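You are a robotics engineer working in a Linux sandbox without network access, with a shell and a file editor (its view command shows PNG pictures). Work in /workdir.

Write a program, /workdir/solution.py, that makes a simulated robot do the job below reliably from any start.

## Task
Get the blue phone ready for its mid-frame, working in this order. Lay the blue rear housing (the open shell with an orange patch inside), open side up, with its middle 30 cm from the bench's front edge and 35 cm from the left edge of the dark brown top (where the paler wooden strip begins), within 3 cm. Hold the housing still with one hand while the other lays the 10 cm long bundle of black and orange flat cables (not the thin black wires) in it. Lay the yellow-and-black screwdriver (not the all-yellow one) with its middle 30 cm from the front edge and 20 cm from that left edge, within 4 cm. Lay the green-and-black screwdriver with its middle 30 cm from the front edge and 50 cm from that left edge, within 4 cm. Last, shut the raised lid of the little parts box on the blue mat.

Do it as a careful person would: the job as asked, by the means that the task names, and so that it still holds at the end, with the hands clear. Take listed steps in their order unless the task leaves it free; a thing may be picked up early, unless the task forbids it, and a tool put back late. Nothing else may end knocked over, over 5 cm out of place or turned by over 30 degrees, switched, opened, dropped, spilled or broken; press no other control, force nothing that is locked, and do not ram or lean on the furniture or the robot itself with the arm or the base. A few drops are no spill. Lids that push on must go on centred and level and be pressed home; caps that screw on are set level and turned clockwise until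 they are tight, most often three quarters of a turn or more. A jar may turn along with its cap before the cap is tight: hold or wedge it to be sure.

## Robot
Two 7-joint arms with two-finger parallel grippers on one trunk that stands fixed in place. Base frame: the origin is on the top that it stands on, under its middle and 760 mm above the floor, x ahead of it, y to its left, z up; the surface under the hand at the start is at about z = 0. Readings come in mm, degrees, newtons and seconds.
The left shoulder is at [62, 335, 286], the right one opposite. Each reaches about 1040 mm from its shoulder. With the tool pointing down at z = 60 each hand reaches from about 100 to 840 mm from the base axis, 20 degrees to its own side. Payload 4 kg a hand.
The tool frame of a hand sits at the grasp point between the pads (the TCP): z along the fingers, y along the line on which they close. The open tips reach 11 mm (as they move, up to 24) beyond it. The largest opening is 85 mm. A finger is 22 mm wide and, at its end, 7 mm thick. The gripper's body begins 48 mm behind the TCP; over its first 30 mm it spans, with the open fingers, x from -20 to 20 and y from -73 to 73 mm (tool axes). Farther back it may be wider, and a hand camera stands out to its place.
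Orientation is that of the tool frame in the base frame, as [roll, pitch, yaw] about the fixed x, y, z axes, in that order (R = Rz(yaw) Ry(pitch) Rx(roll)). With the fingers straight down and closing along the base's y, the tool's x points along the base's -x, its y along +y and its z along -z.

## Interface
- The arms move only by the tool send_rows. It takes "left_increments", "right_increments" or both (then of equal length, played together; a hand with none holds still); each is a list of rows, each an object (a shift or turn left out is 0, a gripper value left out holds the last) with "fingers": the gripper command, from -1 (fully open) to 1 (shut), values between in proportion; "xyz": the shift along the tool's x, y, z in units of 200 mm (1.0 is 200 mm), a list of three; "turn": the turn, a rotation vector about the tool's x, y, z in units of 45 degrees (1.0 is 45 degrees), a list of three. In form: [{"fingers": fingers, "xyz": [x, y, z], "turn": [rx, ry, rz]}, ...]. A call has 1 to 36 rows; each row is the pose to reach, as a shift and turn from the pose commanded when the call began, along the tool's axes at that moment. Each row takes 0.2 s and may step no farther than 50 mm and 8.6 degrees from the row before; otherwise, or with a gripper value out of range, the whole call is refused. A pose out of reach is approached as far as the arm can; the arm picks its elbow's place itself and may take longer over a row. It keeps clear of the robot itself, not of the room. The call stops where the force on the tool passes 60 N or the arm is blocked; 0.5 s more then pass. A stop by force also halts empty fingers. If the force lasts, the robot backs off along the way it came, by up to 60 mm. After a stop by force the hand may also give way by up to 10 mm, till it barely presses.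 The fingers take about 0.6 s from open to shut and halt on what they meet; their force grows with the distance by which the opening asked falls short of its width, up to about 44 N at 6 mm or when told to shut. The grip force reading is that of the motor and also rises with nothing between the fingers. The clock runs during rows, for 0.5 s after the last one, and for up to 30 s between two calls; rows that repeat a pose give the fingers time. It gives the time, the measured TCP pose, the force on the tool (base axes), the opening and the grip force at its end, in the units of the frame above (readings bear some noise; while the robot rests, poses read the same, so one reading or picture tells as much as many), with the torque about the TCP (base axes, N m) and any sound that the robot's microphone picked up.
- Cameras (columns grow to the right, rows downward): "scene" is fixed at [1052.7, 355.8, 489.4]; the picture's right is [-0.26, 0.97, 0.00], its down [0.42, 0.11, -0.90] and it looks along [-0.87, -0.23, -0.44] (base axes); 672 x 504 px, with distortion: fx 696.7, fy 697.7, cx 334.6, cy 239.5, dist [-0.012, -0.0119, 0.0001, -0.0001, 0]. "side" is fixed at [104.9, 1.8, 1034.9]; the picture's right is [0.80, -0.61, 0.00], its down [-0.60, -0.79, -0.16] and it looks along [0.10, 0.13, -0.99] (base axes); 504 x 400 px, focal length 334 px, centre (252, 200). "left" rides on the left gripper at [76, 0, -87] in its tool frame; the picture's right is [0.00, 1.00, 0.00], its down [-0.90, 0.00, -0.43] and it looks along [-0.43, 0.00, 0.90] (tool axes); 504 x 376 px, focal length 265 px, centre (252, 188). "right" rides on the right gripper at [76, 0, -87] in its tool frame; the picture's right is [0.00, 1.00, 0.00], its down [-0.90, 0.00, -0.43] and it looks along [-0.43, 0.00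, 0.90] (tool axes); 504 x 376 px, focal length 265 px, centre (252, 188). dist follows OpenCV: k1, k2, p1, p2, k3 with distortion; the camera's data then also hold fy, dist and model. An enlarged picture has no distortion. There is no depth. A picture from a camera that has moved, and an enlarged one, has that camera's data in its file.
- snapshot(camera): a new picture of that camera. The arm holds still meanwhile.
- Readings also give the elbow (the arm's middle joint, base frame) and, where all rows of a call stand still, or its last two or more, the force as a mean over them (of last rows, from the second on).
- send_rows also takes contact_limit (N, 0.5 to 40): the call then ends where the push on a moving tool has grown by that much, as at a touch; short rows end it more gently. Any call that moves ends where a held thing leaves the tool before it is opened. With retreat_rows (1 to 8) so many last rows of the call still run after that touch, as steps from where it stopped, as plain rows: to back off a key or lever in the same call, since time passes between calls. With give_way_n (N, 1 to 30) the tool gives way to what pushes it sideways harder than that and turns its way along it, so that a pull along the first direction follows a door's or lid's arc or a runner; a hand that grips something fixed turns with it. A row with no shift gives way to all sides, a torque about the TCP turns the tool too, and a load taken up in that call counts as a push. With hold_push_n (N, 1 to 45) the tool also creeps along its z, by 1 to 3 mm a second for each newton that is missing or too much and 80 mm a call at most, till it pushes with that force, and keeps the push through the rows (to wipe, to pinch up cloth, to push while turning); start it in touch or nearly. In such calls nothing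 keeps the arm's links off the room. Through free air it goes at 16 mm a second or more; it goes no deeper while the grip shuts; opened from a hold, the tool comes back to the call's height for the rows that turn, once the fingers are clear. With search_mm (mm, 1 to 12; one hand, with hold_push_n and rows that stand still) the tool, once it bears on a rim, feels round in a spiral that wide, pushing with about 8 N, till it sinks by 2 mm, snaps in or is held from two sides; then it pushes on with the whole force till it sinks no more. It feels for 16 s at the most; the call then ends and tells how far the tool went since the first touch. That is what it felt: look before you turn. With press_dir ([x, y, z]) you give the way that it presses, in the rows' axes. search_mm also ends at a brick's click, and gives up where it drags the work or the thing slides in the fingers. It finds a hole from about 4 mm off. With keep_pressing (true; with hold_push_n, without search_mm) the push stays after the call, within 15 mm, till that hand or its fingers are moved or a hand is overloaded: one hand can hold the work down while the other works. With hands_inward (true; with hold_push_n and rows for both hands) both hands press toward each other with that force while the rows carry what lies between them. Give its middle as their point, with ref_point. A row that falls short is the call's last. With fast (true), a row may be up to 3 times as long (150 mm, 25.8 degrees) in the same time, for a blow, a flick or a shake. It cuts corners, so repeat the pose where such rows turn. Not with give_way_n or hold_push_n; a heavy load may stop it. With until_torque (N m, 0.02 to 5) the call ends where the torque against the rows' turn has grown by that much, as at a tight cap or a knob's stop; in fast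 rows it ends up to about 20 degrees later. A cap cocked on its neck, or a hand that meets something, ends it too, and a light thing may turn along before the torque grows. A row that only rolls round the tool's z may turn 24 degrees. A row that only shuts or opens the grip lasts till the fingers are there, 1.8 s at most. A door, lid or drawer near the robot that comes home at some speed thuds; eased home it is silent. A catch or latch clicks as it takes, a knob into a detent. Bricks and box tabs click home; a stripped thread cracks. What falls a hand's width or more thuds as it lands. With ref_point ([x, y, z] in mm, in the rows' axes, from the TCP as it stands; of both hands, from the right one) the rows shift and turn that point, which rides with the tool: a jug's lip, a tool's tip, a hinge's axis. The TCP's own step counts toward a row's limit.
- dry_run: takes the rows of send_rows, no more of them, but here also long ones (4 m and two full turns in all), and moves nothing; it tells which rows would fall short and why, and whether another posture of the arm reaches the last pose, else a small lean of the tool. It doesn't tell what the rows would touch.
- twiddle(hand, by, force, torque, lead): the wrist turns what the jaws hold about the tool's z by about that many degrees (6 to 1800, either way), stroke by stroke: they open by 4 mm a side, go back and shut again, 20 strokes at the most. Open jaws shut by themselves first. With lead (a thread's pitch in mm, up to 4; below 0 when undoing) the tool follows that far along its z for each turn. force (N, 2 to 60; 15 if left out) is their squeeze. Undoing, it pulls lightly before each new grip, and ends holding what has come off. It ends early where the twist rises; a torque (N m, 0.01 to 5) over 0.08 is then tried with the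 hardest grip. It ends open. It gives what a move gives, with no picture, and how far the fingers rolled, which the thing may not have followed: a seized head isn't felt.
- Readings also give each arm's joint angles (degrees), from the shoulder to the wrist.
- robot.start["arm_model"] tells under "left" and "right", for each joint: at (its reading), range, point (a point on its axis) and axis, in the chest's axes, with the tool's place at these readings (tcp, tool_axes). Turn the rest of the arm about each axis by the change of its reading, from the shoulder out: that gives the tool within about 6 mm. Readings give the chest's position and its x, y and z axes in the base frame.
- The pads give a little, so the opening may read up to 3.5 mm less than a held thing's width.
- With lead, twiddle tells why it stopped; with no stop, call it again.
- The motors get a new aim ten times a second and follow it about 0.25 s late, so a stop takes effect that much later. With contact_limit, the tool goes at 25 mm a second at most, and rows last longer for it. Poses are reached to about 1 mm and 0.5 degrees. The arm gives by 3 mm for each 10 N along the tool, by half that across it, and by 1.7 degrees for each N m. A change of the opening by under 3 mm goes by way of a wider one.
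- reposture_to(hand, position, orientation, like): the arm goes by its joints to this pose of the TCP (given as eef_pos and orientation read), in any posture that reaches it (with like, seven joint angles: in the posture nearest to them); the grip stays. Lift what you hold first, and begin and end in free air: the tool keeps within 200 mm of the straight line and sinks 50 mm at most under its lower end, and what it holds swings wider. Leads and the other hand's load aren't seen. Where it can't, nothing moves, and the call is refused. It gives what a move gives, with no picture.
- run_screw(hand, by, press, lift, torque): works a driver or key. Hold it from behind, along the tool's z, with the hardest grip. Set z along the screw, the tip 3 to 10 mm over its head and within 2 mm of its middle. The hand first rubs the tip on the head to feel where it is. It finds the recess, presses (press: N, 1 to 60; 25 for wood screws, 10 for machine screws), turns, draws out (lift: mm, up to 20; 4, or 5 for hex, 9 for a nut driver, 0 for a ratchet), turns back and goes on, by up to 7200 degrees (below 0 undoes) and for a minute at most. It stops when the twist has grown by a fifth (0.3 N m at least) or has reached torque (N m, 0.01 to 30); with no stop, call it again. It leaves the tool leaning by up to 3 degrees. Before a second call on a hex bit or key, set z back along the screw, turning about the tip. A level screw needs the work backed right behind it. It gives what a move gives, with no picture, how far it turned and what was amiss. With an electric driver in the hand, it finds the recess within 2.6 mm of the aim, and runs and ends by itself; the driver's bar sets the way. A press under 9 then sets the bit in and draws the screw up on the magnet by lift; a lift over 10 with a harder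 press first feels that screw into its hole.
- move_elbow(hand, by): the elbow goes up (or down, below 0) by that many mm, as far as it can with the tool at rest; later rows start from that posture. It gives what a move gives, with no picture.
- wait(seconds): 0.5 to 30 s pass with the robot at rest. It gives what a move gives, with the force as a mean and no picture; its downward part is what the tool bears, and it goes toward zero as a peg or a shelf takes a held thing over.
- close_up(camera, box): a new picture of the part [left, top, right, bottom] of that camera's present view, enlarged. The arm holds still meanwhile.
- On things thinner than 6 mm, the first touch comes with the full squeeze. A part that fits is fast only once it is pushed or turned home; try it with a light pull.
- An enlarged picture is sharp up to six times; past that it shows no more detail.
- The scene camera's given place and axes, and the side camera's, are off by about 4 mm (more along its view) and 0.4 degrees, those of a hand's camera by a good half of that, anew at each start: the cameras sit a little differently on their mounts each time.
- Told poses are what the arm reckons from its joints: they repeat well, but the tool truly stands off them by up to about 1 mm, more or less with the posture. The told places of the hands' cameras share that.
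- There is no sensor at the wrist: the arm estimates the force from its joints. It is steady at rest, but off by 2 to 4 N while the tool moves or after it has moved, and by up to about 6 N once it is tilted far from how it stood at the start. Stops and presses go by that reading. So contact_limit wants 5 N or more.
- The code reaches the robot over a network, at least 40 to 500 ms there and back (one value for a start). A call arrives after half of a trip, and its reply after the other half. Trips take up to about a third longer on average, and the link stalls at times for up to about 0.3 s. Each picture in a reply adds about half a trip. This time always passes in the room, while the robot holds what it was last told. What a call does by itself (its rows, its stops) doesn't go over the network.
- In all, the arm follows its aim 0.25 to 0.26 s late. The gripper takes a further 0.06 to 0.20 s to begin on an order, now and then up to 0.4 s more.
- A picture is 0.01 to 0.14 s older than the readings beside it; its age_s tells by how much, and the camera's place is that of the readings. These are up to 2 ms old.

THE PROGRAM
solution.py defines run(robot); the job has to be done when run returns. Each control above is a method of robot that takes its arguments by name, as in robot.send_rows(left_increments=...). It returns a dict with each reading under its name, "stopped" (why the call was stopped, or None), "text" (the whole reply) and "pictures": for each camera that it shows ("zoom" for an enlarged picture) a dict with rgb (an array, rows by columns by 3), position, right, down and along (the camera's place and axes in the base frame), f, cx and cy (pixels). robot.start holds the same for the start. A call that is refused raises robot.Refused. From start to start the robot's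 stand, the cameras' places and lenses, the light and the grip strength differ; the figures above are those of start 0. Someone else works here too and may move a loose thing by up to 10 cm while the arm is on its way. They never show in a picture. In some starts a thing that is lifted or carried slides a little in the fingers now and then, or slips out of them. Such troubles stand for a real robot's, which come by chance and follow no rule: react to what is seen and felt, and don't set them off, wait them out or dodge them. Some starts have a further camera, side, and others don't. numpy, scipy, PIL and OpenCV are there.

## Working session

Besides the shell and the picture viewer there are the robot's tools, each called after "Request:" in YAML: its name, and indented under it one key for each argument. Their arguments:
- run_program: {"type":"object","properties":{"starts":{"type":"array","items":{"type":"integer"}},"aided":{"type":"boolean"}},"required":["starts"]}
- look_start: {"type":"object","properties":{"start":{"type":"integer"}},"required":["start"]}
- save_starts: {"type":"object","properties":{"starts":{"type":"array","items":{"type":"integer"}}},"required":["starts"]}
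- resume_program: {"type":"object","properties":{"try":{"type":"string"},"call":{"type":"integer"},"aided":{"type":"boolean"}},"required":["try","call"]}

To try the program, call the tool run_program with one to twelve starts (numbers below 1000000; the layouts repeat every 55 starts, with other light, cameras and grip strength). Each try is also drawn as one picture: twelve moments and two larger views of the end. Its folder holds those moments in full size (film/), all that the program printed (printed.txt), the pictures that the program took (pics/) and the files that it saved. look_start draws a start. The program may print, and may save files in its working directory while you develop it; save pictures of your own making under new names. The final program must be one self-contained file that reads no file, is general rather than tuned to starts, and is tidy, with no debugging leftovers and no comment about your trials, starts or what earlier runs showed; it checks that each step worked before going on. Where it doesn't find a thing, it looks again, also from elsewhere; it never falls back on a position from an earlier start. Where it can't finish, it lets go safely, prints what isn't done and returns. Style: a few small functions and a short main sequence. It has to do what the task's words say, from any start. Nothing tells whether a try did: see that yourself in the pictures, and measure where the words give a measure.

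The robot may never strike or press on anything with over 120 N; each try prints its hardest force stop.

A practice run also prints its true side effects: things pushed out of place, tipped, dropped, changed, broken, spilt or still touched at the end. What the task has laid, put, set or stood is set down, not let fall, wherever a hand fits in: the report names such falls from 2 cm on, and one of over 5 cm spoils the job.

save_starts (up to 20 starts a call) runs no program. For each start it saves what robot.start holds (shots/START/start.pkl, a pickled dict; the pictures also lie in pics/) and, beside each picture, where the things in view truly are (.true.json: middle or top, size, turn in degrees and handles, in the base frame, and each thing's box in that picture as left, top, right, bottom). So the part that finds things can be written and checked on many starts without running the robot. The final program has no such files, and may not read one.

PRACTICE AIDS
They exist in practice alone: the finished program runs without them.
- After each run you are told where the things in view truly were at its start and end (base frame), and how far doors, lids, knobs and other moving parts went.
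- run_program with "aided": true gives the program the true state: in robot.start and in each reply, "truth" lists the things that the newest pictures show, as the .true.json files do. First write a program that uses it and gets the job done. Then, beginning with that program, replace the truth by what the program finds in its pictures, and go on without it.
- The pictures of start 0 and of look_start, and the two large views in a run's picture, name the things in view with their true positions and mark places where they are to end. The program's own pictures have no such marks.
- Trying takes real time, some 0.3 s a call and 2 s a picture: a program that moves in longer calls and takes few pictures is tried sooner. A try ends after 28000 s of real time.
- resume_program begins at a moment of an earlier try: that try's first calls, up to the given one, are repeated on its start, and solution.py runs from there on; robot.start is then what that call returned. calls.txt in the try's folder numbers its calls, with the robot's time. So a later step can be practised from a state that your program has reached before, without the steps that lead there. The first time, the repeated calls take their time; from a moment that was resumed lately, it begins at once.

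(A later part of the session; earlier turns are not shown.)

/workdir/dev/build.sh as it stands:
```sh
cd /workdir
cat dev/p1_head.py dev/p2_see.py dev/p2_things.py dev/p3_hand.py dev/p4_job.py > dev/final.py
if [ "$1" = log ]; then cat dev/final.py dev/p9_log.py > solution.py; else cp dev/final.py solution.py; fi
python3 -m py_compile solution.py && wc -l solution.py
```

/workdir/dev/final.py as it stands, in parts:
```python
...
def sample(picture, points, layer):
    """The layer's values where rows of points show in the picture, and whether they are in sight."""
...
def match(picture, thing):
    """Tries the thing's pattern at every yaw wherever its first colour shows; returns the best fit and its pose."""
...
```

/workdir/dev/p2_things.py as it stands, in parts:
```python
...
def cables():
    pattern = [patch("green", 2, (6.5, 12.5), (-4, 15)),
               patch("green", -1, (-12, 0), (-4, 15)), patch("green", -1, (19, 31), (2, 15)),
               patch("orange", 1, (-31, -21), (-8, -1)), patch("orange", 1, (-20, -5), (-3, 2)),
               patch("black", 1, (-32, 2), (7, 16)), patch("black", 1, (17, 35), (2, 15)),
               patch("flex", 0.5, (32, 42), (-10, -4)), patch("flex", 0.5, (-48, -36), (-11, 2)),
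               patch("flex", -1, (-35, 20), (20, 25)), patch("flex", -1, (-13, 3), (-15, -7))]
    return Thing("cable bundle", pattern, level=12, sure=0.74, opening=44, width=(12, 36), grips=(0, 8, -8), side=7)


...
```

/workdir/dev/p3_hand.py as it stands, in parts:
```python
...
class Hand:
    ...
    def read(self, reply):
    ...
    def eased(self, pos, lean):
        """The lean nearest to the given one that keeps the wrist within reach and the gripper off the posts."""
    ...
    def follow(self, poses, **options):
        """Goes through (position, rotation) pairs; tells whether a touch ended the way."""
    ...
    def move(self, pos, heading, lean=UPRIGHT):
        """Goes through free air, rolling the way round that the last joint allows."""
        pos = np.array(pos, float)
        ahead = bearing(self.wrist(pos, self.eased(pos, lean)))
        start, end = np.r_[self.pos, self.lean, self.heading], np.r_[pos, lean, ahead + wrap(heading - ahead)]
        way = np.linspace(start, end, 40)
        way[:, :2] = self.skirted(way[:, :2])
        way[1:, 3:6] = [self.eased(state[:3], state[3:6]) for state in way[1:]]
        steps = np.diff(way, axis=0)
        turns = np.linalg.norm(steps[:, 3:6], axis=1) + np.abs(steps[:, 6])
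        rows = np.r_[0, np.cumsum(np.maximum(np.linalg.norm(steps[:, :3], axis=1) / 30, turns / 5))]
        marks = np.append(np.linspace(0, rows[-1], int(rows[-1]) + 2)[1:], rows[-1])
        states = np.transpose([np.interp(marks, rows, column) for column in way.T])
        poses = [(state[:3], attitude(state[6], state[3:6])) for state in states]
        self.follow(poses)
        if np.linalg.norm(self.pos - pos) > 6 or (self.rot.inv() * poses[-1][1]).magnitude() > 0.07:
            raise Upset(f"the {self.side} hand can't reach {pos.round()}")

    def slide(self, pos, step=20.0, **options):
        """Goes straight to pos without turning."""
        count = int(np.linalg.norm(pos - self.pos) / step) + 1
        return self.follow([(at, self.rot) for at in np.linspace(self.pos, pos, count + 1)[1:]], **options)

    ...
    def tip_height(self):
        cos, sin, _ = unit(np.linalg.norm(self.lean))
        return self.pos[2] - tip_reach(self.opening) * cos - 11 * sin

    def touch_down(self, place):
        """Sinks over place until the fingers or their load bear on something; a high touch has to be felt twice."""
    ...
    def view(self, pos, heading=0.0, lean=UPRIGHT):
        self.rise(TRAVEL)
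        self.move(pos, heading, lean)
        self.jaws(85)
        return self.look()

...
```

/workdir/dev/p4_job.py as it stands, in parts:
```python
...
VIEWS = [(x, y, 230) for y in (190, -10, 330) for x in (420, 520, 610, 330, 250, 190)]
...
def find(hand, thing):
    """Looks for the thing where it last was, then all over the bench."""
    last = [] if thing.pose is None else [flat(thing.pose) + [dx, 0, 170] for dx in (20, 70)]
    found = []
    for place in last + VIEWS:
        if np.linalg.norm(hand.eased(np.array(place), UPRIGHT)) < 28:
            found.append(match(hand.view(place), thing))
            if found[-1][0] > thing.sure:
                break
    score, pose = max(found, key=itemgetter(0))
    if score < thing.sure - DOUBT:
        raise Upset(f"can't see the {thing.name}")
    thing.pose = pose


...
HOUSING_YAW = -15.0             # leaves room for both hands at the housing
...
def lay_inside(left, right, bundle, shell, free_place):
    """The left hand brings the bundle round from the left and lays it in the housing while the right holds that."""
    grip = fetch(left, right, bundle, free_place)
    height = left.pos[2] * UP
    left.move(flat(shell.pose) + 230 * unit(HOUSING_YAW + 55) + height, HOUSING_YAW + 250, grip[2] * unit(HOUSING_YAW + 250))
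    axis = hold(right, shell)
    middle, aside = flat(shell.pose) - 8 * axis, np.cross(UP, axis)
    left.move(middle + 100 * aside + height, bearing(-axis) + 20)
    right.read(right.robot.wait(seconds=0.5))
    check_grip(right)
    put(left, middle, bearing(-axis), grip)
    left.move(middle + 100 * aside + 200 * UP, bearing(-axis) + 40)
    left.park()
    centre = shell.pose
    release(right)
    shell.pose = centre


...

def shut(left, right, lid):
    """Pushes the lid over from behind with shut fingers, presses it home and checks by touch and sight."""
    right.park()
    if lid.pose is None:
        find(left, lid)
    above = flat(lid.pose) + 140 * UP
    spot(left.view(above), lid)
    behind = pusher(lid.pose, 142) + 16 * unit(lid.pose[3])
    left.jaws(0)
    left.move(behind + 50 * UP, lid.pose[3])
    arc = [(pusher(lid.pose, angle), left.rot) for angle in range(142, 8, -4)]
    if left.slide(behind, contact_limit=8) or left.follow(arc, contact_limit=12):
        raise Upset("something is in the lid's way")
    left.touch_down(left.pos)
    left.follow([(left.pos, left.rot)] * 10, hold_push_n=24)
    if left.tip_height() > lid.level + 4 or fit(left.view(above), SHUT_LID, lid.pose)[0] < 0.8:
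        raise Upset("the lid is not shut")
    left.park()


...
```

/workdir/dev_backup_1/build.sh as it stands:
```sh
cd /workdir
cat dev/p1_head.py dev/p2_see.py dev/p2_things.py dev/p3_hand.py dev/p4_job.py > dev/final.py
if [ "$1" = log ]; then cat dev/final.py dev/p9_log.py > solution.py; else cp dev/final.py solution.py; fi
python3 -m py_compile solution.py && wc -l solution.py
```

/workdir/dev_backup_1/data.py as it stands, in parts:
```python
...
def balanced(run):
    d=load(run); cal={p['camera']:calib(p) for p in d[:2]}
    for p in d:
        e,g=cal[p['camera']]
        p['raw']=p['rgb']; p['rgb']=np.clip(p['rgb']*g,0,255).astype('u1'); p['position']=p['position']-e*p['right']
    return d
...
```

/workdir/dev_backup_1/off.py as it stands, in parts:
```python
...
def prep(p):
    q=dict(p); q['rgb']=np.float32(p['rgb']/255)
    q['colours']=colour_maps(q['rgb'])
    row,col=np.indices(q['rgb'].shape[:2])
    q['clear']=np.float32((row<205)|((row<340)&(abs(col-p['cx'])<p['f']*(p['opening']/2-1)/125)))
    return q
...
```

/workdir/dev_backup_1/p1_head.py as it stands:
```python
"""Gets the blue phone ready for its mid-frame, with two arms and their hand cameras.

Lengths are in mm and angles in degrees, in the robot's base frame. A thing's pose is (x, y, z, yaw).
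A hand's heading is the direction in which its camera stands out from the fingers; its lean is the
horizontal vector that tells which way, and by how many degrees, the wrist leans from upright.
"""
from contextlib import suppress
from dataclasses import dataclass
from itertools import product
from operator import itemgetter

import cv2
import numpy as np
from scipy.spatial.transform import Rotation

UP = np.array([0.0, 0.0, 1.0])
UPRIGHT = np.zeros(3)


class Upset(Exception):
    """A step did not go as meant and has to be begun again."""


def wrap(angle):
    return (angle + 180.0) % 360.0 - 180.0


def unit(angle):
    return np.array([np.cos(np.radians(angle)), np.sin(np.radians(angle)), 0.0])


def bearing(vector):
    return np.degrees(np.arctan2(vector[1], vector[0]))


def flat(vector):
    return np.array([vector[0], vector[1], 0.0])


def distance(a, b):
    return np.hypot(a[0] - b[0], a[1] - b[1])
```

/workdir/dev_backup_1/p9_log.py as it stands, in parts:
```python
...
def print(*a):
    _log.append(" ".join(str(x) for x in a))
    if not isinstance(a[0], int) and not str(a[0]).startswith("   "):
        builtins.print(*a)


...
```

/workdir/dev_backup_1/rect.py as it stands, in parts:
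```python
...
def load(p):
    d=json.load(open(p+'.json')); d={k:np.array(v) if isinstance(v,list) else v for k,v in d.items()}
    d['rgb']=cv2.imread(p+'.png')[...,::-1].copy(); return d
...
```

View /workdir/v/lid_ajar.png

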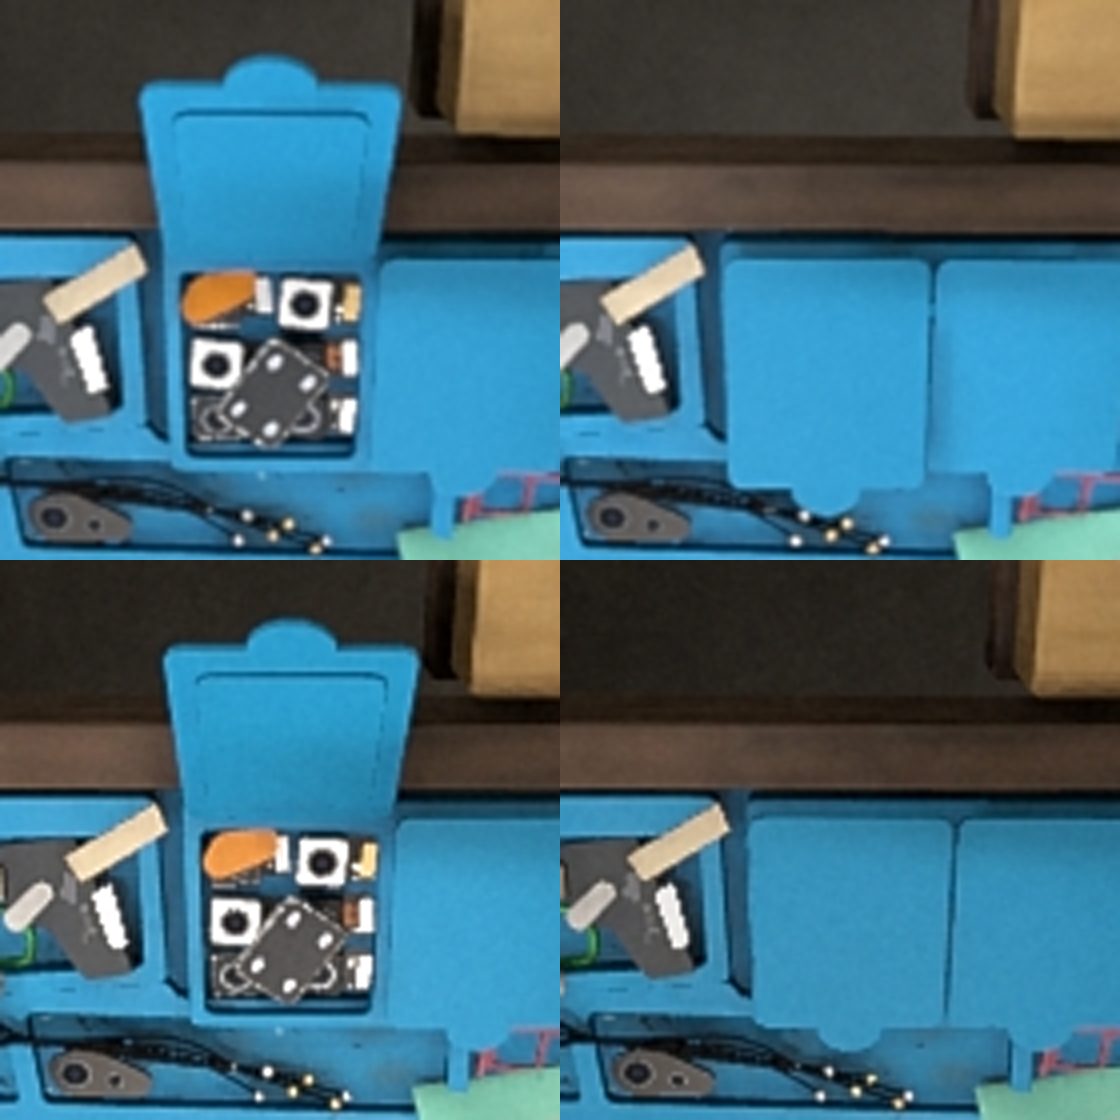

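```bash
cd /workdir && python3 - <<'E'
import glob,re
for f in sorted(glob.glob('runs/*/log.txt')):
    L=open(f).read().split('\n')
    for i,l in enumerate(L):
        m=re.match(r'\d+ \d+s L \[(.*?)\] \[.*?\] F \[(.*?)\] w 0\.0',l)
        if m and int(m[2].split(',')[2])>=12 and float(m[1].split(',')[2])<45:
            zs=[re.search(r'\[(.*?)\]',x)[1].split(',')[2] for x in L[i-2:i] if '[' in x]
            th=[('thud' in x) for x in L[i-3:i+1]]
            tr=[x.split()[-2] for x in L[i:i+9] if 'truth left mat lid' in x]
            print(f[5:-8],zs,m[1],'F',m[2],'thud',[int(t) for t in th],tr)
E
tail -22 runs/017_start9/calls.txt | cut -c1-200
```

```text
011_start4 [' 45.8', ' 36.8'] 616.6, 33.6, 36.3 F -7, 4, 15 thud [0, 0, 0, 0] ['-0.0']
011_start6 [' 36.3', ' 36.3'] 512.6, 83.7, 35.9 F -7, 5, 16 thud [0, 1, 0, 0] ['-0.0']
012_start2 [' 37.8', ' 37.9'] 566.3, 34.4, 36.1 F -4, 2, 16 thud [0, 0, 0, 1] ['-0.0']
012_start3 [' 36.5', ' 36.5'] 519.5, 83.0, 36.1 F -5, 4, 15 thud [0, 1, 0, 0] ['-0.0']
012_start4 [' 38.1', ' 38.1'] 616.9, 32.7, 37.6 F -5, 4, 15 thud [0, 1, 0, 0] ['-0.0']
013_start10 [' 37.8', ' 37.8'] 614.5, 34.2, 37.1 F -8, 2, 16 thud [0, 1, 0, 0] ['-0.0']
013_start12 [' 36.4', ' 36.4'] 514.3, 86.3, 36.0 F -5, 5, 17 thud [0, 1, 0, 0] ['-0.0']
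013_start13 [' 37.6', ' 37.6'] 615.5, 34.8, 37.0 F -4, 3, 15 thud [0, 1, 0, 0] ['-0.0']
013_start14 [' 46.0', ' 35.6'] 566.6, 33.3, 35.2 F -5, 3, 15 thud [0, 0, 1, 0] ['-0.0']
013_start15 [' 37.6', ' 37.5'] 614.1, 32.9, 36.7 F -7, 5, 16 thud [0, 1, 0, 0] ['-0.0']
013_start17 [' 36.6', ' 36.6'] 565.5, 34.4, 36.2 F -5, 3, 16 thud [0, 0, 0, 0] ['-0.0']
013_start18 [' 36.8', ' 36.8'] 564.0, 35.1, 36.4 F -4, 3, 17 thud [0, 1, 0, 0] ['-0.0']
013_start7 [' 38.5', ' 38.5'] 614.5, 31.0, 37.8 F -6, 4, 16 thud [0, 1, 0, 0] ['-0.0']
013_start9 [' 38.4', ' 38.4'] 513.2, 85.2, 36.2 F -4, 2, 16 thud [0, 0, 0, 1] ['-0.0']
014_start16 [' 38.0', ' 38.0'] 566.4, 34.6, 36.2 F -2, 3, 15 thud [0, 0, 0, 1] ['-0.0']
014_start19 [' 36.3', ' 36.3'] 564.7, 32.8, 35.9 F -6, 2, 16 thud [0, 1, 0, 0] ['-0.0']
014_start20 [' 36.7', ' 36.5'] 568.2, 34.5, 36.1 F -7, 3, 16 thud [0, 1, 0, 0] ['-0.0']
014_start21 [' 36.2', ' 36.4'] 566.6, 33.0, 36.0 F -5, 5, 16 thud [0, 1, 0, 0] ['-0.0']
014_start22 [' 38.2', ' 38.2'] 561.3, 32.7, 36.0 F -2, 1, 14 thud [0, 0, 0, 1] ['-0.0']
014_start23 [' 37.4', ' 37.6'] 564.1, 32.7, 36.5 F -6, 4, 16 thud [0, 0, 0, 0] ['2.3']
014_start24 [' 36.6', ' 36.6'] 566.6, 35.7, 36.3 F -5, 5, 17 thud [0, 1, 0, 0] ['-0.0']
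014_start25 [' 37.2', ' 37.2'] 564.2, 33.3, 36.8 F -8, 6, 16 thud [0, 1, 0, 0] ['-0.0']
014_start26 [' 36.4', ' 36.4'] 568.5, 33.8, 36.1 F -4, 3, 16 thud [0, 1, 0, 0] ['-0.0']
014_start33 [' 36.3', ' 36.4'] 565.5, 32.9, 36.0 F -5, 5, 16 thud [0, 1, 0, 0] ['-0.0']
017_start0 [' 38.2', ' 38.1'] 515.2, 83.9, 36.0 F -6, 5, 24 thud [0, 0, 0, 1] ['-0.0']
017_start6 [' 36.4', ' 36.3'] 512.9, 83.3, 35.8 F -8, 5, 24 thud [0, 1, 0, 0] ['-0.0']
017_start9 [' 38.6', ' 38.6'] 511.6, 85.9, 37.2 F -6, 5, 24 thud [0, 0, 0, 0] ['9.2']
198 457.2 s send_rows
199 457.5 s snapshot
200 460.6 s send_rows
201 460.9 s snapshot
202 463.8 s send_rows
203 465.5 s send_rows
204 468.3 s send_rows
205 475.6 s send_rows
206 477.2 s send_rows
207 479.9 s send_rows
208 481.6 s send_rows
209 484.4 s send_rows
210 486.1 s send_rows
211 487.5 s send_rows
212 489.7 s send_rows
213 490.1 s snapshot
214 494.7 s send_rows
215 498.0 s send_rows
216 498.3 s snapshot
217 502.0 s wait
218 504.0 s wait
219 507.2 s send_rows
```

```bash
cd /workdir && cat > dev/p7_lid.py <<'E'


def run(robot):
    start = dict(robot.start)
    if "arm_model" not in start:
        print("no arm model")
    def rows(dz, n=1, dx=0.0):
        return [{"fingers": 1, "xyz": [dx / 200 * (i + 1) / n, 0, -dz / 200 * (i + 1) / n]} for i in range(n)]
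    def say(tag, r):
        print(tag, r["left_eef_pos"], r["left_force"], [l for l in r["text"].split("\n") if "heard" in l])
    def lid():
        r = robot.snapshot(camera="scene")
        for t in r["truth"]:
            if t["name"] == "left mat lid" or t["name"] == "orange flex tab":
                print("    ", t["name"], t["centre"], t.get("now"), t.get("tilt"))
    lid()
    for force in FORCES:
        say(f"press {force}", robot.send_rows(left_increments=rows(0, 10), hold_push_n=force))
        lid()
        say("lift", robot.send_rows(left_increments=rows(14, 4)))
        lid()
        say("touch", robot.send_rows(left_increments=rows(-24, 16), contact_limit=6))
FORCES = (24, 24, 32, 40)
E
cat dev/final.py dev/p7_lid.py > solution.py
```

```text
(no output)
```

Request:
resume_program:
  try: "017_start9"
  call: 208
  aided: true

```text
start 9: the program ran to its end; ended at 511 s after 21 calls; force stops 0; side effects: loose screw tipped; mat lid1 is still touched; picture: runs/018_start9/film.png
truly, at the start (base frame, mm): blue rear housing middle [326.0, 290.0, 10.0], turned 48.0 degrees; repair bench top [194.0, -183.0, 0.0], turned -90.0 degrees; flex cable bundle middle [518.0, 222.0, 12.0], turned 93.0 degrees; yellow precision screwdriver middle [371.0, 165.0, 10.0], turned -156.0 degrees; green precision screwdriver middle [375.0, 121.0, 10.0], turned -6.0 degrees; left mat lid middle [569.0, 85.0, 29.0], turned to 142.0 degrees (shut 0.0, open 142.0); small shield can middle [501.0, 499.0, 28.0], turned -24.0 degrees; small shield can middle [489.0, 496.0, 28.0], turned -48.0 degrees; rusty vibration motor middle [496.0, 484.0, 30.0], turned -163.0 degrees; earpiece speaker middle [517.0, 468.0, 33.0], turned -19.0 degrees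; small shield can middle [499.0, 473.0, 28.0], turned -78.0 degrees; earpiece speaker middle [515.0, 470.0, 29.0], turned -29.0 degrees; white phone frame middle [526.0, 617.0, 21.0], turned 15.0 degrees; round speaker magnet middle [502.0, 485.0, 14.0], turned -88.0 degrees; dark grey phone middle [370.0, 34.0, 9.0], turned 13.0 degrees; teal phone body middle [517.0, 687.0, 39.0], turned 5.0 degrees
truly, at the end (base frame, mm): blue rear housing middle [138.0, 109.0, 4.0], turned 165.0 degrees; repair bench top [194.0, -183.0, 0.0], turned -90.0 degrees; flex cable bundle middle [128.0, 113.0, 9.0], turned -19.0 degrees; yellow precision screwdriver middle [148.0, 252.0, 8.0], turned 165.0 degrees; green precision screwdriver middle [144.0, -43.0, 8.0], turned 15.0 degrees; left mat lid middle [520.0, 84.0, 12.0], turned to -0.0 degrees (shut 0.0, open 142.0); large ringer speaker middle [514.0, 83.0, 8.0], turned -35.0 degrees; large camera module middle [535.0, 73.0, 4.0], turned -94.0 degrees; middle mat lid middle [520.0, 39.0, 12.0], turned to -0.0 degrees (shut 0.0, open 142.0); metal bracket strip middle [541.0, 122.0, 9.0], turned 122.0 degrees; grey loudspeaker module middle [523.0, 136.0, 7.0], turned 31.0 degrees; white side key middle [526.0, 143.0, 9.0], turned 134.0 degrees; brown camera cover middle [475.0, 131.0, 3.0], turned 79.0 degrees; pink SIM tray middle [483.0, 21.0, 3.0], turned -95.0 degrees; antenna lead bundle middle [486.0, 150.0, 7.0], turned 89.0 degrees; charging port middle [506.0, 158.0, 9.0], turned -92.0 degrees
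truly, parts that move: left mat lid turns from 0 (shut) to 142 (open) degrees: 142 at the start, -0.2 to 142 on the way, -0 at the end; alcohol spray bottle trigger turns from 0 (shut) to 20 (open) degrees: -0 at the start, -0 to -0 on the way, -0 at the end; middle mat lid turns from 0 (shut) to 142 (open) degrees: -0 at the start, -0 to -0 on the way, -0 at the end
     left mat lid [519.0, 85.0, 13.0] 2.4 None
     orange flex tab [538.0, 96.0, 9.0] None 13
press 24 [511.6, 86.1, 37.1] [-6.3, 4.4, 25.3] []
     left mat lid [519.0, 85.0, 12.0] 1.5 None
     orange flex tab [538.0, 96.0, 10.0] None 3
lift [510.6, 85.8, 38.9] [0.5, 0.6, -0.2] []
     left mat lid [519.0, 85.0, 13.0] 2.3 None
     orange flex tab [538.0, 96.0, 8.0] None 14
touch [511.2, 85.8, 38.3] [-0.2, 1.3, 0.5] []
press 24 [512.1, 85.2, 35.9] [-5.7, 4.2, 23.6] ['heard: thud']
     left mat lid [519.0, 85.0, 12.0] -0.1 None
     orange flex tab [538.0, 96.0, 7.0] None 0
lift [511.4, 85.5, 36.6] [1.1, 0.6, 1.1] []
     left mat lid [519.0, 85.0, 12.0] -0.0 None
     orange flex tab [538.0, 96.0, 7.0] None 0
touch [511.0, 85.7, 36.6] [0.4, 1.3, 0.7] []
press 32 [511.1, 85.9, 36.1] [-9.2, 6.9, 31.9] []
     left mat lid [519.0, 84.0, 12.0] -0.2 None
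     orange flex tab [539.0, 95.0, 7.0] None 0
lift [511.2, 85.9, 36.5] [-1.4, 2.2, 5.8] []
     left mat lid [519.0, 84.0, 12.0] -0.0 None
     orange flex tab [539.0, 95.0, 7.0] None 0
touch [511.0, 85.7, 36.7] [0.0, 0.8, 0.6] []
press 40 [511.3, 85.5, 36.1] [-10.9, 6.4, 39.6] []
     left mat lid [520.0, 84.0, 11.0] -0.2 None
     orange flex tab [539.0, 95.0, 7.0] None 0
lift [511.4, 85.5, 36.4] [-3.6, 2.1, 15.4] []
     left mat lid [520.0, 84.0, 12.0] -0.1 None
     orange flex tab [539.0, 95.0, 7.0] None 0
touch [511.5, 85.8, 36.6] [0.3, 1.1, 1.7] []
```

```bash
cd /workdir && grep -n -B12 -A22 "Trouble: the right hand can't reach" runs/017_start0/log.txt | cut -c1-300; python3 - <<'E'
import pickle,glob
import numpy as np
for r in ('017_start9',):
    S=pickle.load(open(f'/workdir/runs/{r}/shots.pkl','rb'))
    seen={}
    for s in S['shots']:
        for t in s.get('truth',[]):
            c=t.get('centre')
            if c and 'screw' in t['name'] and 'driver' not in t['name']:
                key=(t['name'],tuple(np.round(np.array(c[:2])/3)),round((t.get('tilt',0) or 0)/20))
                if key not in seen:
                    seen[key]=1; print(s['call'],t['name'],c,t.get('size'),t.get('yaw'),t.get('tilt'))
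E
grep -n -B6 -A12 "SCENE trouble" runs/017_start9/log.txt | cut -c1-220
```

```text
129-97 206s L [182.2, 252.4, 59.7] [180, 24, -16] F [0, 0, 0] w 85.0 q [10, 32, -19, 139, 8, 35, -20]
130-98 208s L [182.2, 252.3, 59.4] [180, 24, -16] F [-1, 0, 0] w 44.4 q [10, 32, -19, 139, 8, 35, -20]
131-99 snapshot left
132-      match cable b 0.75  [185. 260. 161.] err -4.0 -1.0 -1.0
133-100 213s L [182.8, 252.7, 24.8] [180, 24, -16] F [-1, 0, 0] w 44.4 q [13, 39, -16, 140, 11, 27, -22] touch
134-101 214s L [182.5, 253.7, 27.1] [180, 24, -16] F [-1, 1, -2] w 44.4 q [12, 38, -16, 140, 11, 27, -22]
135-102 216s L [182.8, 253.5, 27.2] [180, 24, -16] F [-1, 1, -2] w 25.2 q [12, 38, -16, 140, 11, 27, -22]
136-103 218s L [182.5, 253.5, 63.3] [180, 24, -16] F [0, -1, -2] w 25.2 q [10, 31, -19, 139, 8, 36, -20]
137-104 224s L [310.0, 254.4, 63.3] [178, 24, -126] F [-1, 0, -2] w 24.8 q [28, 31, -22, 140, 64, 39, 16]
138-105 225s L [308.6, 254.0, 62.9] [178, 24, -126] F [0, 0, -1] w 24.8 q [29, 31, -22, 140, 64, 39, 16]
139-106 232s R [326.2, -45.2, 199.8] [-169, -28, 142] F [1, -2, 0] w 85.0 q [25, 32, -8, 92, -18, 78, 120]
140-107 235s R [188.4, 89.1, 92.9] [178, -55, 165] F [7, -14, 9] w 85.0 q [29, 56, -22, 94, -33, 64, 141]
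141:Trouble: the right hand can't reach [184.  93.  90.]
142-108 236s R [188.4, 89.0, 93.0] [178, -55, 165] F [7, -14, 9] w 85.0 q [29, 56, -22, 94, -33, 64, 141]
143-109 238s L [306.0, 259.6, 56.2] [178, 25, -128] F [-2, 1, -2] w 24.8 q [31, 32, -20, 142, 71, 37, 10] touch
144-110 240s L [305.1, 259.9, 48.8] [178, 25, -128] F [-1, 0, -1] w 24.8 q [31, 34, -19, 143, 74, 36, 7] touch
145-111 242s L [306.4, 261.5, 38.2] [178, 25, -128] F [1, 2, -1] w 24.8 q [32, 36, -18, 143, 78, 35, 3] touch
146-112 244s L [306.6, 261.0, 38.6] [178, 24, -128] F [0, 3, -1] w 44.1 q [32, 36, -18, 143, 78, 35, 4]
147-113 246s L [305.5, 259.9, 110.1] [178, 25, -128] F [0, 0, -4] w 44.1 q [24, 21, -26, 139, 53, 43, 31]
148-114 252s L [365.4, 479.3, 264.3] [-176, -3, 0] F [-1, 0, -1] w 44.1 q [-20, 4, 5, 111, 2, 61, 23]
149-115 255s L [380.1, 530.5, 300.2] [-180, 0, 30] F [0, 1, -2] w 44.1 q [-23, 10, 11, 96, -2, 74, 4]
150-116 256s R [188.1, 86.6, 87.9] [179, -55, 164] F [2, -1, -1] w 85.0 q [29, 57, -22, 94, -33, 64, 141]
151-117 257s R [187.8, 86.5, 110.4] [179, -55, 164] F [1, -2, -2] w 85.0 q [28, 54, -23, 95, -33, 66, 139]
152-118 264s R [277.2, -115.8, 260.2] [-169, 3, 58] F [0, 0, -1] w 85.0 q [44, 8, 10, 109, -11, 72, 28]
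153-119 266s R [300.3, -169.9, 299.8] [-180, 0, 30] F [-1, -2, -1] w 85.0 q [44, -2, 10, 110, 0, 72, -4]
154-120 270s R [148.8, 106.7, 199.3] [180, 0, 0] F [-1, -2, -1] w 85.0 q [78, 25, -1, 96, 0, 60, -79]
155-121 snapshot right
156-      truth flex cable bundle [312.0, 260.0, 9.0] 49.0 5
157-      match housing 0.82  [133. 106. 165.] err -0.6 2.0 0.0
158-122 274s R [299.9, -171.1, 299.3] [-180, 0, 30] F [0, 0, -1] w 85.0 q [44, -2, 10, 110, 0, 72, -4]
159-123 278s L [325.7, 260.4, 169.9] [180, 0, 0] F [1, 1, 0] w 44.1 q [4, 8, -11, 128, 2, 45, -16]
160-124 279s L [325.9, 260.7, 170.0] [180, 0, 0] F [0, 1, 0] w 85.0 q [4, 8, -11, 128, 2, 45, -16]
161-125 snapshot left
162-      match cable b 0.79  [311. 259.  52.] err -1.1 -0.2 3.0
163-126 283s L [306.6, 263.6, 109.6] [180, 8, 52] F [0, 0, 0] w 85.0 q [4, 16, -2, 134, -11, 34, -50]
82 tiny loose screw [545.0, 241.0, 9.0] [3.0, 3.0, 3.0] -90.0 0
82 tiny loose screw [544.0, 271.0, 9.0] [3.0, 3.0, 3.0] -90.0 0
108-81 187s R [510.7, 218.6, 60.1] [178, -2, 96] F [1, -1, -1] w 44.0 q [46, 70, -17, 34, 17, 75, 40]
109-82 snapshot right
110-      match cable b 0.88  [518. 219.  96.] err -3.4 0.6 2.5
111-83 191s R [510.7, 217.6, 32.7] [178, -2, 96] F [-2, 0, 1] w 44.5 q [46, 71, -17, 36, 17, 72, 39] touch
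112-84 192s R [510.8, 217.7, 34.9] [178, -2, 96] F [0, 0, -1] w 44.5 q [46, 71, -17, 36, 17, 72, 39]
113-85 194s R [510.4, 219.4, 40.3] [179, -2, 96] F [-1, 1, 1] w 0.0 q [46, 71, -17, 35, 17, 73, 39] stopped in row 3 (right hand): the held thing left the tool; the commanded pose is now the measured one
114:SCENE trouble stopped in row 3 (right hand): the held thing left the tool; the commanded pose is now the measured one
115-86 196s R [510.4, 219.5, 40.3] [179, -2, 96] F [0, 1, 0] w 0.0 q [46, 71, -17, 35, 17, 73, 39]
116-87 198s R [510.4, 219.5, 40.4] [178, -2, 96] F [0, 1, -1] w 44.5 q [46, 71, -17, 35, 17, 73, 39]
117-88 200s R [510.1, 219.2, 109.2] [179, -2, 96] F [0, -2, 1] w 44.5 q [47, 67, -17, 30, 16, 82, 40]
118-89 204s R [299.9, -169.1, 300.9] [180, 0, 30] F [1, 1, -2] w 44.5 q [26, -1, -7, 109, 0, 72, -3]
119-90 207s R [154.0, 107.2, 199.3] [180, 0, 0] F [1, -1, 0] w 44.5 q [65, 26, -19, 95, 9, 61, -86]
120-91 209s R [154.3, 106.9, 199.5] [180, 0, 0] F [0, 0, 0] w 85.1 q [64, 26, -19, 95, 9, 60, -86]
121-92 snapshot right
122-      truth flex cable bundle [525.0, 223.0, 11.0] 90.0 5
123-      match housing 0.86  [140. 110. 166.] err -1.3 -0.2 0.5
124-93 214s R [300.7, -169.9, 300.3] [180, 0, 30] F [0, 1, -1] w 85.1 q [24, -1, -9, 109, 0, 72, -3]
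125-94 218s L [419.5, 189.2, 229.9] [180, 0, 0] F [2, 1, 0] w 84.8 q [10, 16, -14, 103, 4, 61, -26]
126-95 snapshot left
```

```bash
cd /workdir && python3 - <<'E'
import glob,re
import numpy as np
for f in sorted(glob.glob('runs/01[2-7]*/log.txt')):
    L=[l for l in open(f).read().split('\n')]
    t0=[l for l in L if 'truth flex cable' in l]
    if not t0: continue
    c=np.array(eval(re.search(r'\[.*?\]',t0[0])[0]))
    for i,l in enumerate(L):
        m=re.match(r'\d+ \d+s ([LR]) \[(.*?)\] \[(.*?)\] F \[(.*?)\] w 4[34]\.\d.*touch',l)
        if m:
            p=np.array(eval(m[2]))
            if np.hypot(*(p-c)[:2])<30:
                nxt=[re.search(r'w (\S+)',x)[1]+('!' if 'left the tool' in x else '') for x in L[i+1:i+6] if re.match(r'\d+ \d+s',x)]
                print(f[5:-8],m[1],(p-c)[:2].round(1),'z',p[2],m[3],nxt)
E
```

```text
012_start2 L [-5.8  2.7] z 29.8 -180, 0, -85 ['44.5', '25.6', '25.6', '25.6', '85.1']
012_start3 L [-3.8 -0.6] z 29.9 -180, 0, -85 ['43.9', '26.9', '26.9', '26.9', '85.1']
012_start4 L [-4.2  1.8] z 30.7 180, 0, -86 ['44.4', '26.0', '26.0', '26.0', '85.2']
013_start10 L [-5.   1.8] z 30.0 -180, 0, -88 ['44.4', '25.9', '25.9', '25.9', '85.2']
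013_start12 L [-6.   4.3] z 29.6 -180, 0, -84 ['44.3', '26.0', '26.0', '26.0', '85.3']
013_start13 L [-6.6  3.7] z 29.6 -179, 0, -86 ['44.4', '26.0', '26.0', '25.6', '85.2']
013_start14 L [-4.1 -1.7] z 29.3 -180, 0, -86 ['44.9', '26.9', '26.9', '26.9', '85.2']
013_start15 L [-5.7  1.7] z 30.1 -180, 0, -86 ['44.0', '26.5', '26.5', '26.5', '85.2']
013_start16 L [-6.4  1.4] z 28.2 180, 0, -87 ['44.4', '26.4', '26.4', '26.4', '85.2']
013_start17 L [-7.7  2.8] z 29.4 -180, 0, -86 ['44.3', '25.6', '25.6', '25.6', '85.3']
013_start18 L [-4.6  3.4] z 29.8 -179, 0, -85 ['44.4', '26.0', '26.0', '26.0', '85.1']
013_start7 L [-7.  -0.9] z 30.5 -179, 0, -84 ['44.0', '26.4', '26.4', '26.4', '85.2']
013_start9 L [-7.2  3.9] z 29.4 -179, 0, -87 ['44.5', '25.9', '25.9', '25.9', '85.1']
014_start16 L [-4.9  1.2] z 29.8 180, 0, -84 ['43.6', '26.4', '26.4', '26.4', '85.2']
014_start19 L [-5.5  3.3] z 29.7 -180, 0, -85 ['44.1', '26.1', '26.1', '26.1', '85.2']
014_start20 L [-4.  -0.1] z 29.5 -180, 0, -87 ['44.0', '26.8', '26.8', '26.8', '85.2']
014_start21 L [-7.4 -0.6] z 28.0 180, 0, -87 ['44.5', '27.0', '27.0', '27.0', '85.1']
014_start22 L [-8.6  1.7] z 29.2 -180, 0, -86 ['44.8', '25.9', '25.6', '25.6', '85.1']
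014_start23 L [-7.8 -2.6] z 30.4 180, 0, -85 ['44.3', '26.6', '26.6', '26.6', '85.3']
014_start24 L [-4.6  0.2] z 29.9 -180, 0, -86 ['44.8', '26.8', '26.8', '26.8', '85.2']
014_start25 L [-7.  -0.2] z 29.1 -180, 0, -86 ['44.5', '26.9', '26.9', '26.9', '85.1']
014_start26 L [-4.4 -2.5] z 29.6 -180, 0, -86 ['44.4', '27.6', '27.6', '27.6', '85.3']
014_start33 L [-4.4 -0.3] z 29.7 -180, 0, -87 ['44.0', '26.8', '26.8', '26.8', '85.2']
016_start0 L [-8.2  0.9] z 28.8 -180, 0, -87 ['44.4', '26.2', '26.2', '26.2', '26.2']
016_start3 L [-6.2 -0.5] z 28.2 -180, 0, -85 ['43.9', '26.9', '26.9', '26.5', '85.1']
016_start6 L [-6.5  0.1] z 29.4 -180, 0, -86 ['44.0', '26.7', '26.7', '26.4', '26.4']
016_start9 R [-7.6 -4.2] z 32.7 178, -1, 96 ['44.5', '0.0!', '0.0', '44.5']
016_start9 L [-1.  10.1] z 32.5 -180, 0, -90 ['43.5', '23.2', '23.2', '23.2', '85.1']
017_start0 L [-7.   1.8] z 29.5 -180, 0, -84 ['44.4', '26.2', '26.2', '0.0!']
017_start3 L [-4.6  0.8] z 29.4 -179, 0, -86 ['44.4', '26.5', '26.0', '26.0', '85.1']
017_start9 R [-7.3 -4.4] z 32.7 178, -2, 96 ['44.5', '0.0!', '0.0', '44.5']
017_start9 L [-1.4 10.6] z 32.6 -180, 0, -89 ['43.5', '23.7', '23.7', '23.7', '85.1']
```

```bash
cd /workdir && cat dev/off.py | head -60; python3 - <<'E'
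import pickle,glob
import numpy as np
seen={}
for f in glob.glob('/workdir/runs/01[2-7]_start[0369]/shots.pkl'):
    S=pickle.load(open(f,'rb'))
    for s in S['shots']:
        for t in s.get('truth',[]):
            c=t.get('centre')
            if c and abs(c[0]-515)<60 and abs(c[1]-222)<55:
                key=(t['name'],tuple(np.round(np.array(c[:2])/6)))
                if key not in seen:
                    seen[key]=1; print(s['call'],t['name'],c,t.get('size'),t.get('yaw'),t.get('tilt'))
E
```

```text
import sys,time; sys.path.insert(0,'/workdir/dev')
from data import *
from mont import mont
exec(''.join(open('/workdir/dev/'+f).read() for f in ('p1_head.py','p2_see.py','p2_things.py')))
def things(): return dict(h=housing(),c=cables(),y=screwdriver('yellow',61),g=screwdriver('green',67),l=raised_lid())
def prep(p):
    q=dict(p); q['rgb']=np.float32(p['rgb']/255)
    q['colours']=colour_maps(q['rgb'])
    row,col=np.indices(q['rgb'].shape[:2])
    q['clear']=np.float32((row<205)|((row<340)&(abs(col-p['cx'])<p['f']*(p['opening']/2-1)/125)))
    return q
def draw(p,pat,pose,text=''):
    im=bgr(p)
    if pose is not None:
      for c,w,pts in pat:
        for P in place_points(pose,pts)[0]:
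            u,v,_=pix(p,P); cv2.circle(im,(int(u),int(v)),0,(0,255,0) if w>0 else (255,0,255),-1)
    cv2.putText(im,text,(5,370),0,.6,(0,255,255),2)
    return im
def parts(q,pat,pose):
    out=[]
    for colour,w,pts in pat:
        value,seen=sample(q,place_points(pose,pts),q['colours'][colour]); out.append(f"{colour}{w:+g}:{value.mean():.2f}/{seen.mean():.1f}")
    return ' '.join(out)
def shot(run,call): return [p for p in balanced('/workdir/runs/'+run) if p['call']==call][0]
5 flex cable bundle [518.0, 222.0, 12.0] [104.0, 40.0, 8.0] 93.0 11
18 white home key [489.0, 178.0, 3.0] [24.0, 9.0, 3.0] -84.0 0
40 copper flex strip [558.0, 191.0, 10.0] [21.0, 12.0, 2.0] 7.0 0
82 tiny loose screw [545.0, 241.0, 9.0] [3.0, 3.0, 3.0] -90.0 0
82 tiny loose screw [544.0, 271.0, 9.0] [3.0, 3.0, 3.0] -90.0 0
92 flex cable bundle [525.0, 223.0, 11.0] [104.0, 40.0, 8.0] 90.0 5
40 tiny loose screw [545.0, 212.0, 9.0] [3.0, 3.0, 3.0] -90.0 0
```

```bash
cd /workdir && python3 - <<'E'
import sys; sys.path.insert(0,'dev')
from off import *
P=[p for p in balanced('/workdir/runs/017_start3') if p['camera']=='left'] if False else None
S=balanced('/workdir/runs/014_start24')
import numpy as np
best=[p for p in S if abs(p['position'][2]-147)<15 and p['position'][0]>500]
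p=best[0]; print(p['position'],p['call'])
best2=[p for p in S if abs(p['position'][2]-197)<15 and p['position'][0]>500]
out=[]
for p in (best2[0],best[0]):
    q=prep(p)
    # top-down view of the cable's surroundings (stand B is stand A shifted by (50,-50))
    xs=np.arange(620,515,-1/6.); ys=np.arange(240,110,-1/6.)
    X,Y=np.meshgrid(xs,ys,indexing='ij')
    pts=np.stack([X,Y,np.full_like(X,9.)],-1)
    im=np.stack([sample(q,pts,np.ascontiguousarray(q['rgb'][...,k]))[0] for k in (2,1,0)],-1)
    im=np.ascontiguousarray((im*255).clip(0,255).astype(np.uint8))
    for s in (1,-1):
        x0,x1=568-6+s*22,568-6+s*29
        cv2.rectangle(im,(int((240-173-11)*6),int((620-x0)*6)),(int((240-173+11)*6),int((620-x1)*6)),(255,0,255),1)
    out.append(im)
cv2.imwrite('v/cable_env.png',np.hstack(out))
E
```

```text
[571.48010943  98.77877075 148.40143208] 44
```

View /workdir/v/cable_env.png

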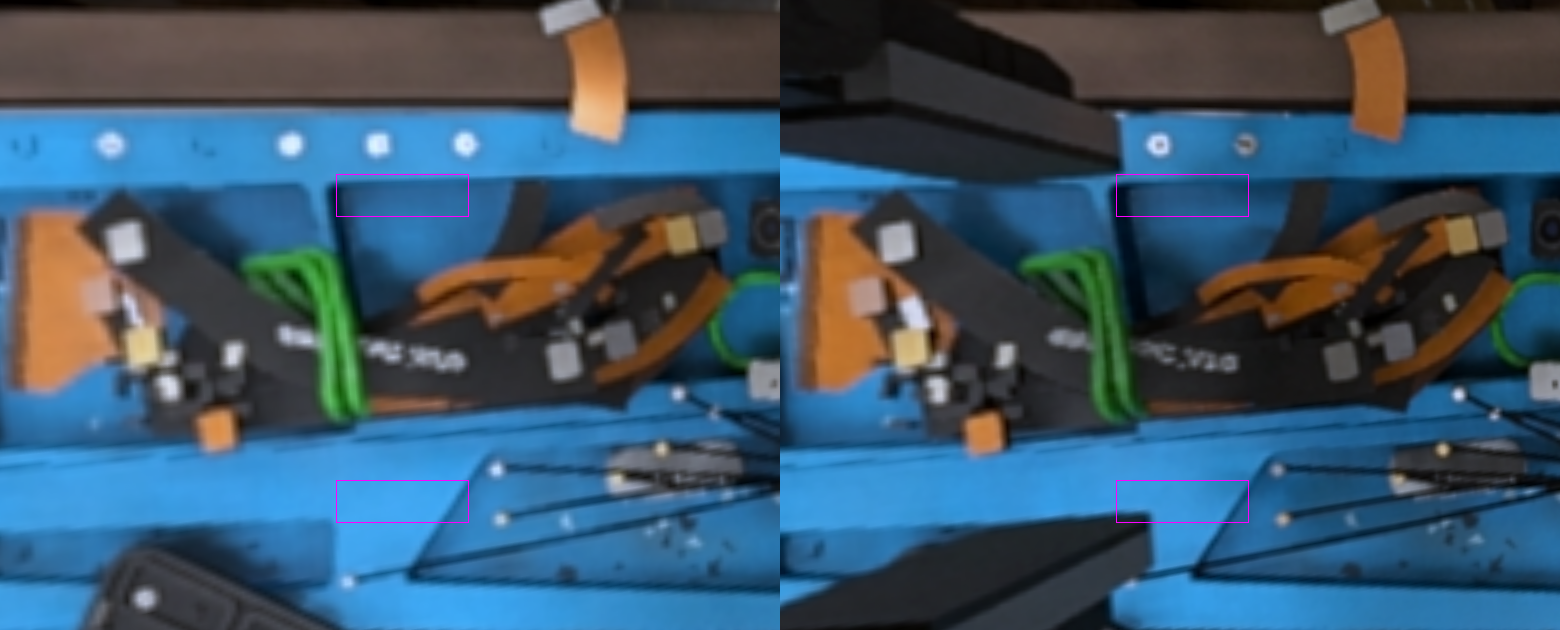

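```bash
cd /workdir && python3 - <<'E'
def sub(f,a,b):
    s=open(f).read(); assert s.count(a)==1,(f,a,s.count(a)); open(f,'w').write(s.replace(a,b))
sub('dev/p1_head.py','''def wrap(angle):''','''class OutOfReach(Upset):
    """A hand fell short of the pose that it was sent to."""


def wrap(angle):''')
sub('dev/p3_hand.py','''raise Upset(f"the {self.side} hand can't reach''','''raise OutOfReach(f"the {self.side} hand can't reach''')
sub('dev/p2_things.py','opening=44, width=(12, 36), grips=(0, 8, -8), side=7)','opening=40, width=(12, 35), grips=(3, 10, -4), side=7)')
j='dev/p4_job.py'
sub(j,'''    found = []
    for place in last + VIEWS:
        if np.linalg.norm(hand.eased(np.array(place), UPRIGHT)) < 28:
            found.append(match(hand.view(place), thing))
            if found[-1][0] > thing.sure:
                break
''','''    found = [(0.0, None)]
    for place in last + VIEWS:
        if found[-1][0] <= thing.sure and np.linalg.norm(hand.eased(np.array(place), UPRIGHT)) < 28:
            with suppress(OutOfReach):
                found.append(match(hand.view(place), thing))
''')
sub(j,'''HOUSING_YAW + 250, grip[2] * unit(HOUSING_YAW + 250))''','''HOUSING_YAW + 250)''')
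sub(j,'''def shut(left, right, lid):''','''def press_home(hand):
    """Presses on what is under the shut fingers and eases off, again and again until it gives no more."""
    for force in (20, 24, 28, 32, 32):
        hand.touch_down(hand.pos)
        touched = hand.tip_height()
        hand.follow([(hand.pos, hand.rot)] * 10, hold_push_n=force)
        pressed = hand.tip_height()
        hand.slide(hand.pos + 20 * UP, step=2.5)
        if touched - pressed < 0.4 + force / 50:
            return pressed
    raise Upset("the lid springs back")


def shut(left, right, lid):''')
sub(j,'''    left.touch_down(left.pos)
    left.follow([(left.pos, left.rot)] * 10, hold_push_n=24)
    if left.tip_height() > lid.level + 4 or''','''    if press_home(left) > lid.level + 4 or''')
E
sh dev/build.sh log
cat > dev/p7_lid.py <<'E'


def _run(robot):
    left = Hand(robot, "left")
    left.fingers = 1.0
    print("pressed", press_home(left))
    left.view([545, 85, 140])
E
cat dev/p7_lid.py >> solution.py
```

```text
805 solution.py
```

Request:
resume_program:
  try: "017_start9"
  call: 206
  aided: true

```text
start 9: the program ran to its end; ended at 514 s after 16 calls; force stops 0; side effects: loose screw tipped; picture: runs/019_start9/film.png
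truly, at the start (base frame, mm): blue rear housing middle [326.0, 290.0, 10.0], turned 48.0 degrees; repair bench top [194.0, -183.0, 0.0], turned -90.0 degrees; flex cable bundle middle [518.0, 222.0, 12.0], turned 93.0 degrees; yellow precision screwdriver middle [371.0, 165.0, 10.0], turned -156.0 degrees; green precision screwdriver middle [375.0, 121.0, 10.0], turned -6.0 degrees; left mat lid middle [569.0, 85.0, 29.0], turned to 142.0 degrees (shut 0.0, open 142.0); small shield can middle [501.0, 499.0, 28.0], turned -24.0 degrees; small shield can middle [489.0, 496.0, 28.0], turned -48.0 degrees; rusty vibration motor middle [496.0, 484.0, 30.0], turned -163.0 degrees; earpiece speaker middle [517.0, 468.0, 33.0], turned -19.0 degrees; small shield can middle [499.0, 473.0, 28.0], turned -78.0 degrees; earpiece speaker middle [515.0, 470.0, 29.0], turned -29.0 degrees; white phone frame middle [526.0, 617.0, 21.0], turned 15.0 degrees; round speaker magnet middle [502.0, 485.0, 14.0], turned -88.0 degrees; dark grey phone middle [370.0, 34.0, 9.0], turned 13.0 degrees; teal phone body middle [517.0, 687.0, 39.0], turned 5.0 degrees
truly, at the end (base frame, mm): blue rear housing middle [138.0, 109.0, 4.0], turned 165.0 degrees; repair bench top [194.0, -183.0, 0.0], turned -90.0 degrees; flex cable bundle middle [128.0, 113.0, 9.0], turned -19.0 degrees; yellow precision screwdriver middle [148.0, 252.0, 8.0], turned 165.0 degrees; green precision screwdriver middle [144.0, -43.0, 8.0], turned 15.0 degrees; left mat lid middle [519.0, 84.0, 12.0], turned to -0.0 degrees (shut 0.0, open 142.0); large ringer speaker middle [514.0, 84.0, 8.0], turned -35.0 degrees; large camera module middle [534.0, 73.0, 4.0], turned -94.0 degrees; metal bracket strip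 middle [540.0, 122.0, 9.0], turned 122.0 degrees; middle mat lid middle [519.0, 39.0, 12.0], turned to -0.0 degrees (shut 0.0, open 142.0); grey loudspeaker module middle [523.0, 136.0, 7.0], turned 31.0 degrees; white side key middle [525.0, 143.0, 9.0], turned 134.0 degrees; small camera module middle [531.0, 157.0, 7.0], turned -92.0 degrees; charging port middle [505.0, 158.0, 9.0], turned -92.0 degrees; green sealing ring middle [515.0, 158.0, 3.0], turned 85.0 degrees; right mat lid middle [519.0, -7.0, 12.0], turned to -0.0 degrees (shut 0.0, open 142.0)
truly, parts that move: left mat lid turns from 0 (shut) to 142 (open) degrees: 142 at the start, -0.1 to 142 on the way, -0 at the end; alcohol spray bottle trigger turns from 0 (shut) to 20 (open) degrees: -0 at the start, -0 to -0 on the way, -0 at the end; middle mat lid turns from 0 (shut) to 142 (open) degrees: -0 at the start, -0 to -0 on the way, -0 at the end; right mat lid turns from 0 (shut) to 142 (open) degrees: -0 at the start, -0 to -0 on the way, -0 at the end
pressed 12.072922191278824
```

```bash
cd /workdir; cut -c1-200 runs/019_start9/log.txt; sh dev/build.sh log; cat dev/p8_test.py >> solution.py
```

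```text
1 480s L [512.3, 85.6, 38.5] [180, 0, 0] F [0, 0, 2] w 0.0 q [21, 47, -13, 91, 13, 44, -39] touch
2 482s L [511.5, 86.0, 38.4] [180, 0, 0] F [0, 1, 2] w 0.0 q [21, 47, -12, 91, 13, 44, -39] touch
3 485s L [511.5, 85.7, 37.3] [-180, 0, 0] F [-5, 4, 20] w 0.0 q [21, 47, -12, 91, 13, 44, -39]
4 487s L [511.1, 85.8, 46.8] [180, 0, 0] F [0, 1, -1] w 0.0 q [21, 46, -13, 91, 13, 44, -39]
5 490s L [511.1, 85.9, 38.5] [180, 0, 0] F [0, 2, 1] w 0.0 q [21, 47, -12, 92, 13, 43, -39] touch
6 492s L [510.9, 86.0, 38.5] [180, 0, 0] F [0, 1, 0] w 0.0 q [21, 47, -12, 92, 13, 43, -39] touch
7 495s L [511.7, 85.5, 36.3] [180, 0, 0] F [-7, 4, 23] w 0.0 q [21, 47, -12, 92, 13, 43, -39] heard: thud
8 497s L [511.4, 86.0, 43.6] [180, 0, 0] F [1, 0, -1] w 0.0 q [21, 46, -12, 91, 13, 44, -39]
9 500s L [511.7, 85.6, 36.6] [180, 0, 0] F [1, 1, 0] w 0.0 q [21, 47, -12, 91, 13, 43, -39] touch
10 502s L [511.1, 86.3, 36.6] [180, 0, 0] F [0, 1, 0] w 0.0 q [21, 47, -12, 92, 13, 43, -39] touch
11 505s L [511.4, 86.1, 36.1] [-180, 0, 0] F [-8, 6, 28] w 0.0 q [21, 47, -12, 92, 13, 43, -39]
12 508s L [511.2, 86.4, 41.1] [180, 0, 0] F [1, 0, -2] w 0.0 q [21, 46, -12, 92, 12, 44, -39]
pressed 12.072922191278824
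13 509s L [510.5, 86.4, 109.0] [180, 0, 0] F [2, 1, -1] w 0.0 q [20, 40, -13, 89, 11, 53, -37]
14 511s L [545.4, 85.0, 140.1] [180, 0, 0] F [1, 0, -1] w 0.0 q [19, 41, -13, 79, 10, 61, -34]
15 513s L [545.4, 85.0, 140.4] [180, 0, 0] F [1, 0, -1] w 84.8 q [19, 41, -13, 79, 10, 61, -34]
16 snapshot left
      truth blue rear housing [138.0, 109.0, 4.0] 165.0 0
      truth flex cable bundle [128.0, 113.0, 9.0] -19.0 9
      truth yellow precision screwdriver [148.0, 252.0, 8.0] 165.0 1
      truth green precision screwdriver [144.0, -43.0, 8.0] 15.0 1
      truth left mat lid [519.0, 84.0, 12.0] -0.0 None
805 solution.py
```

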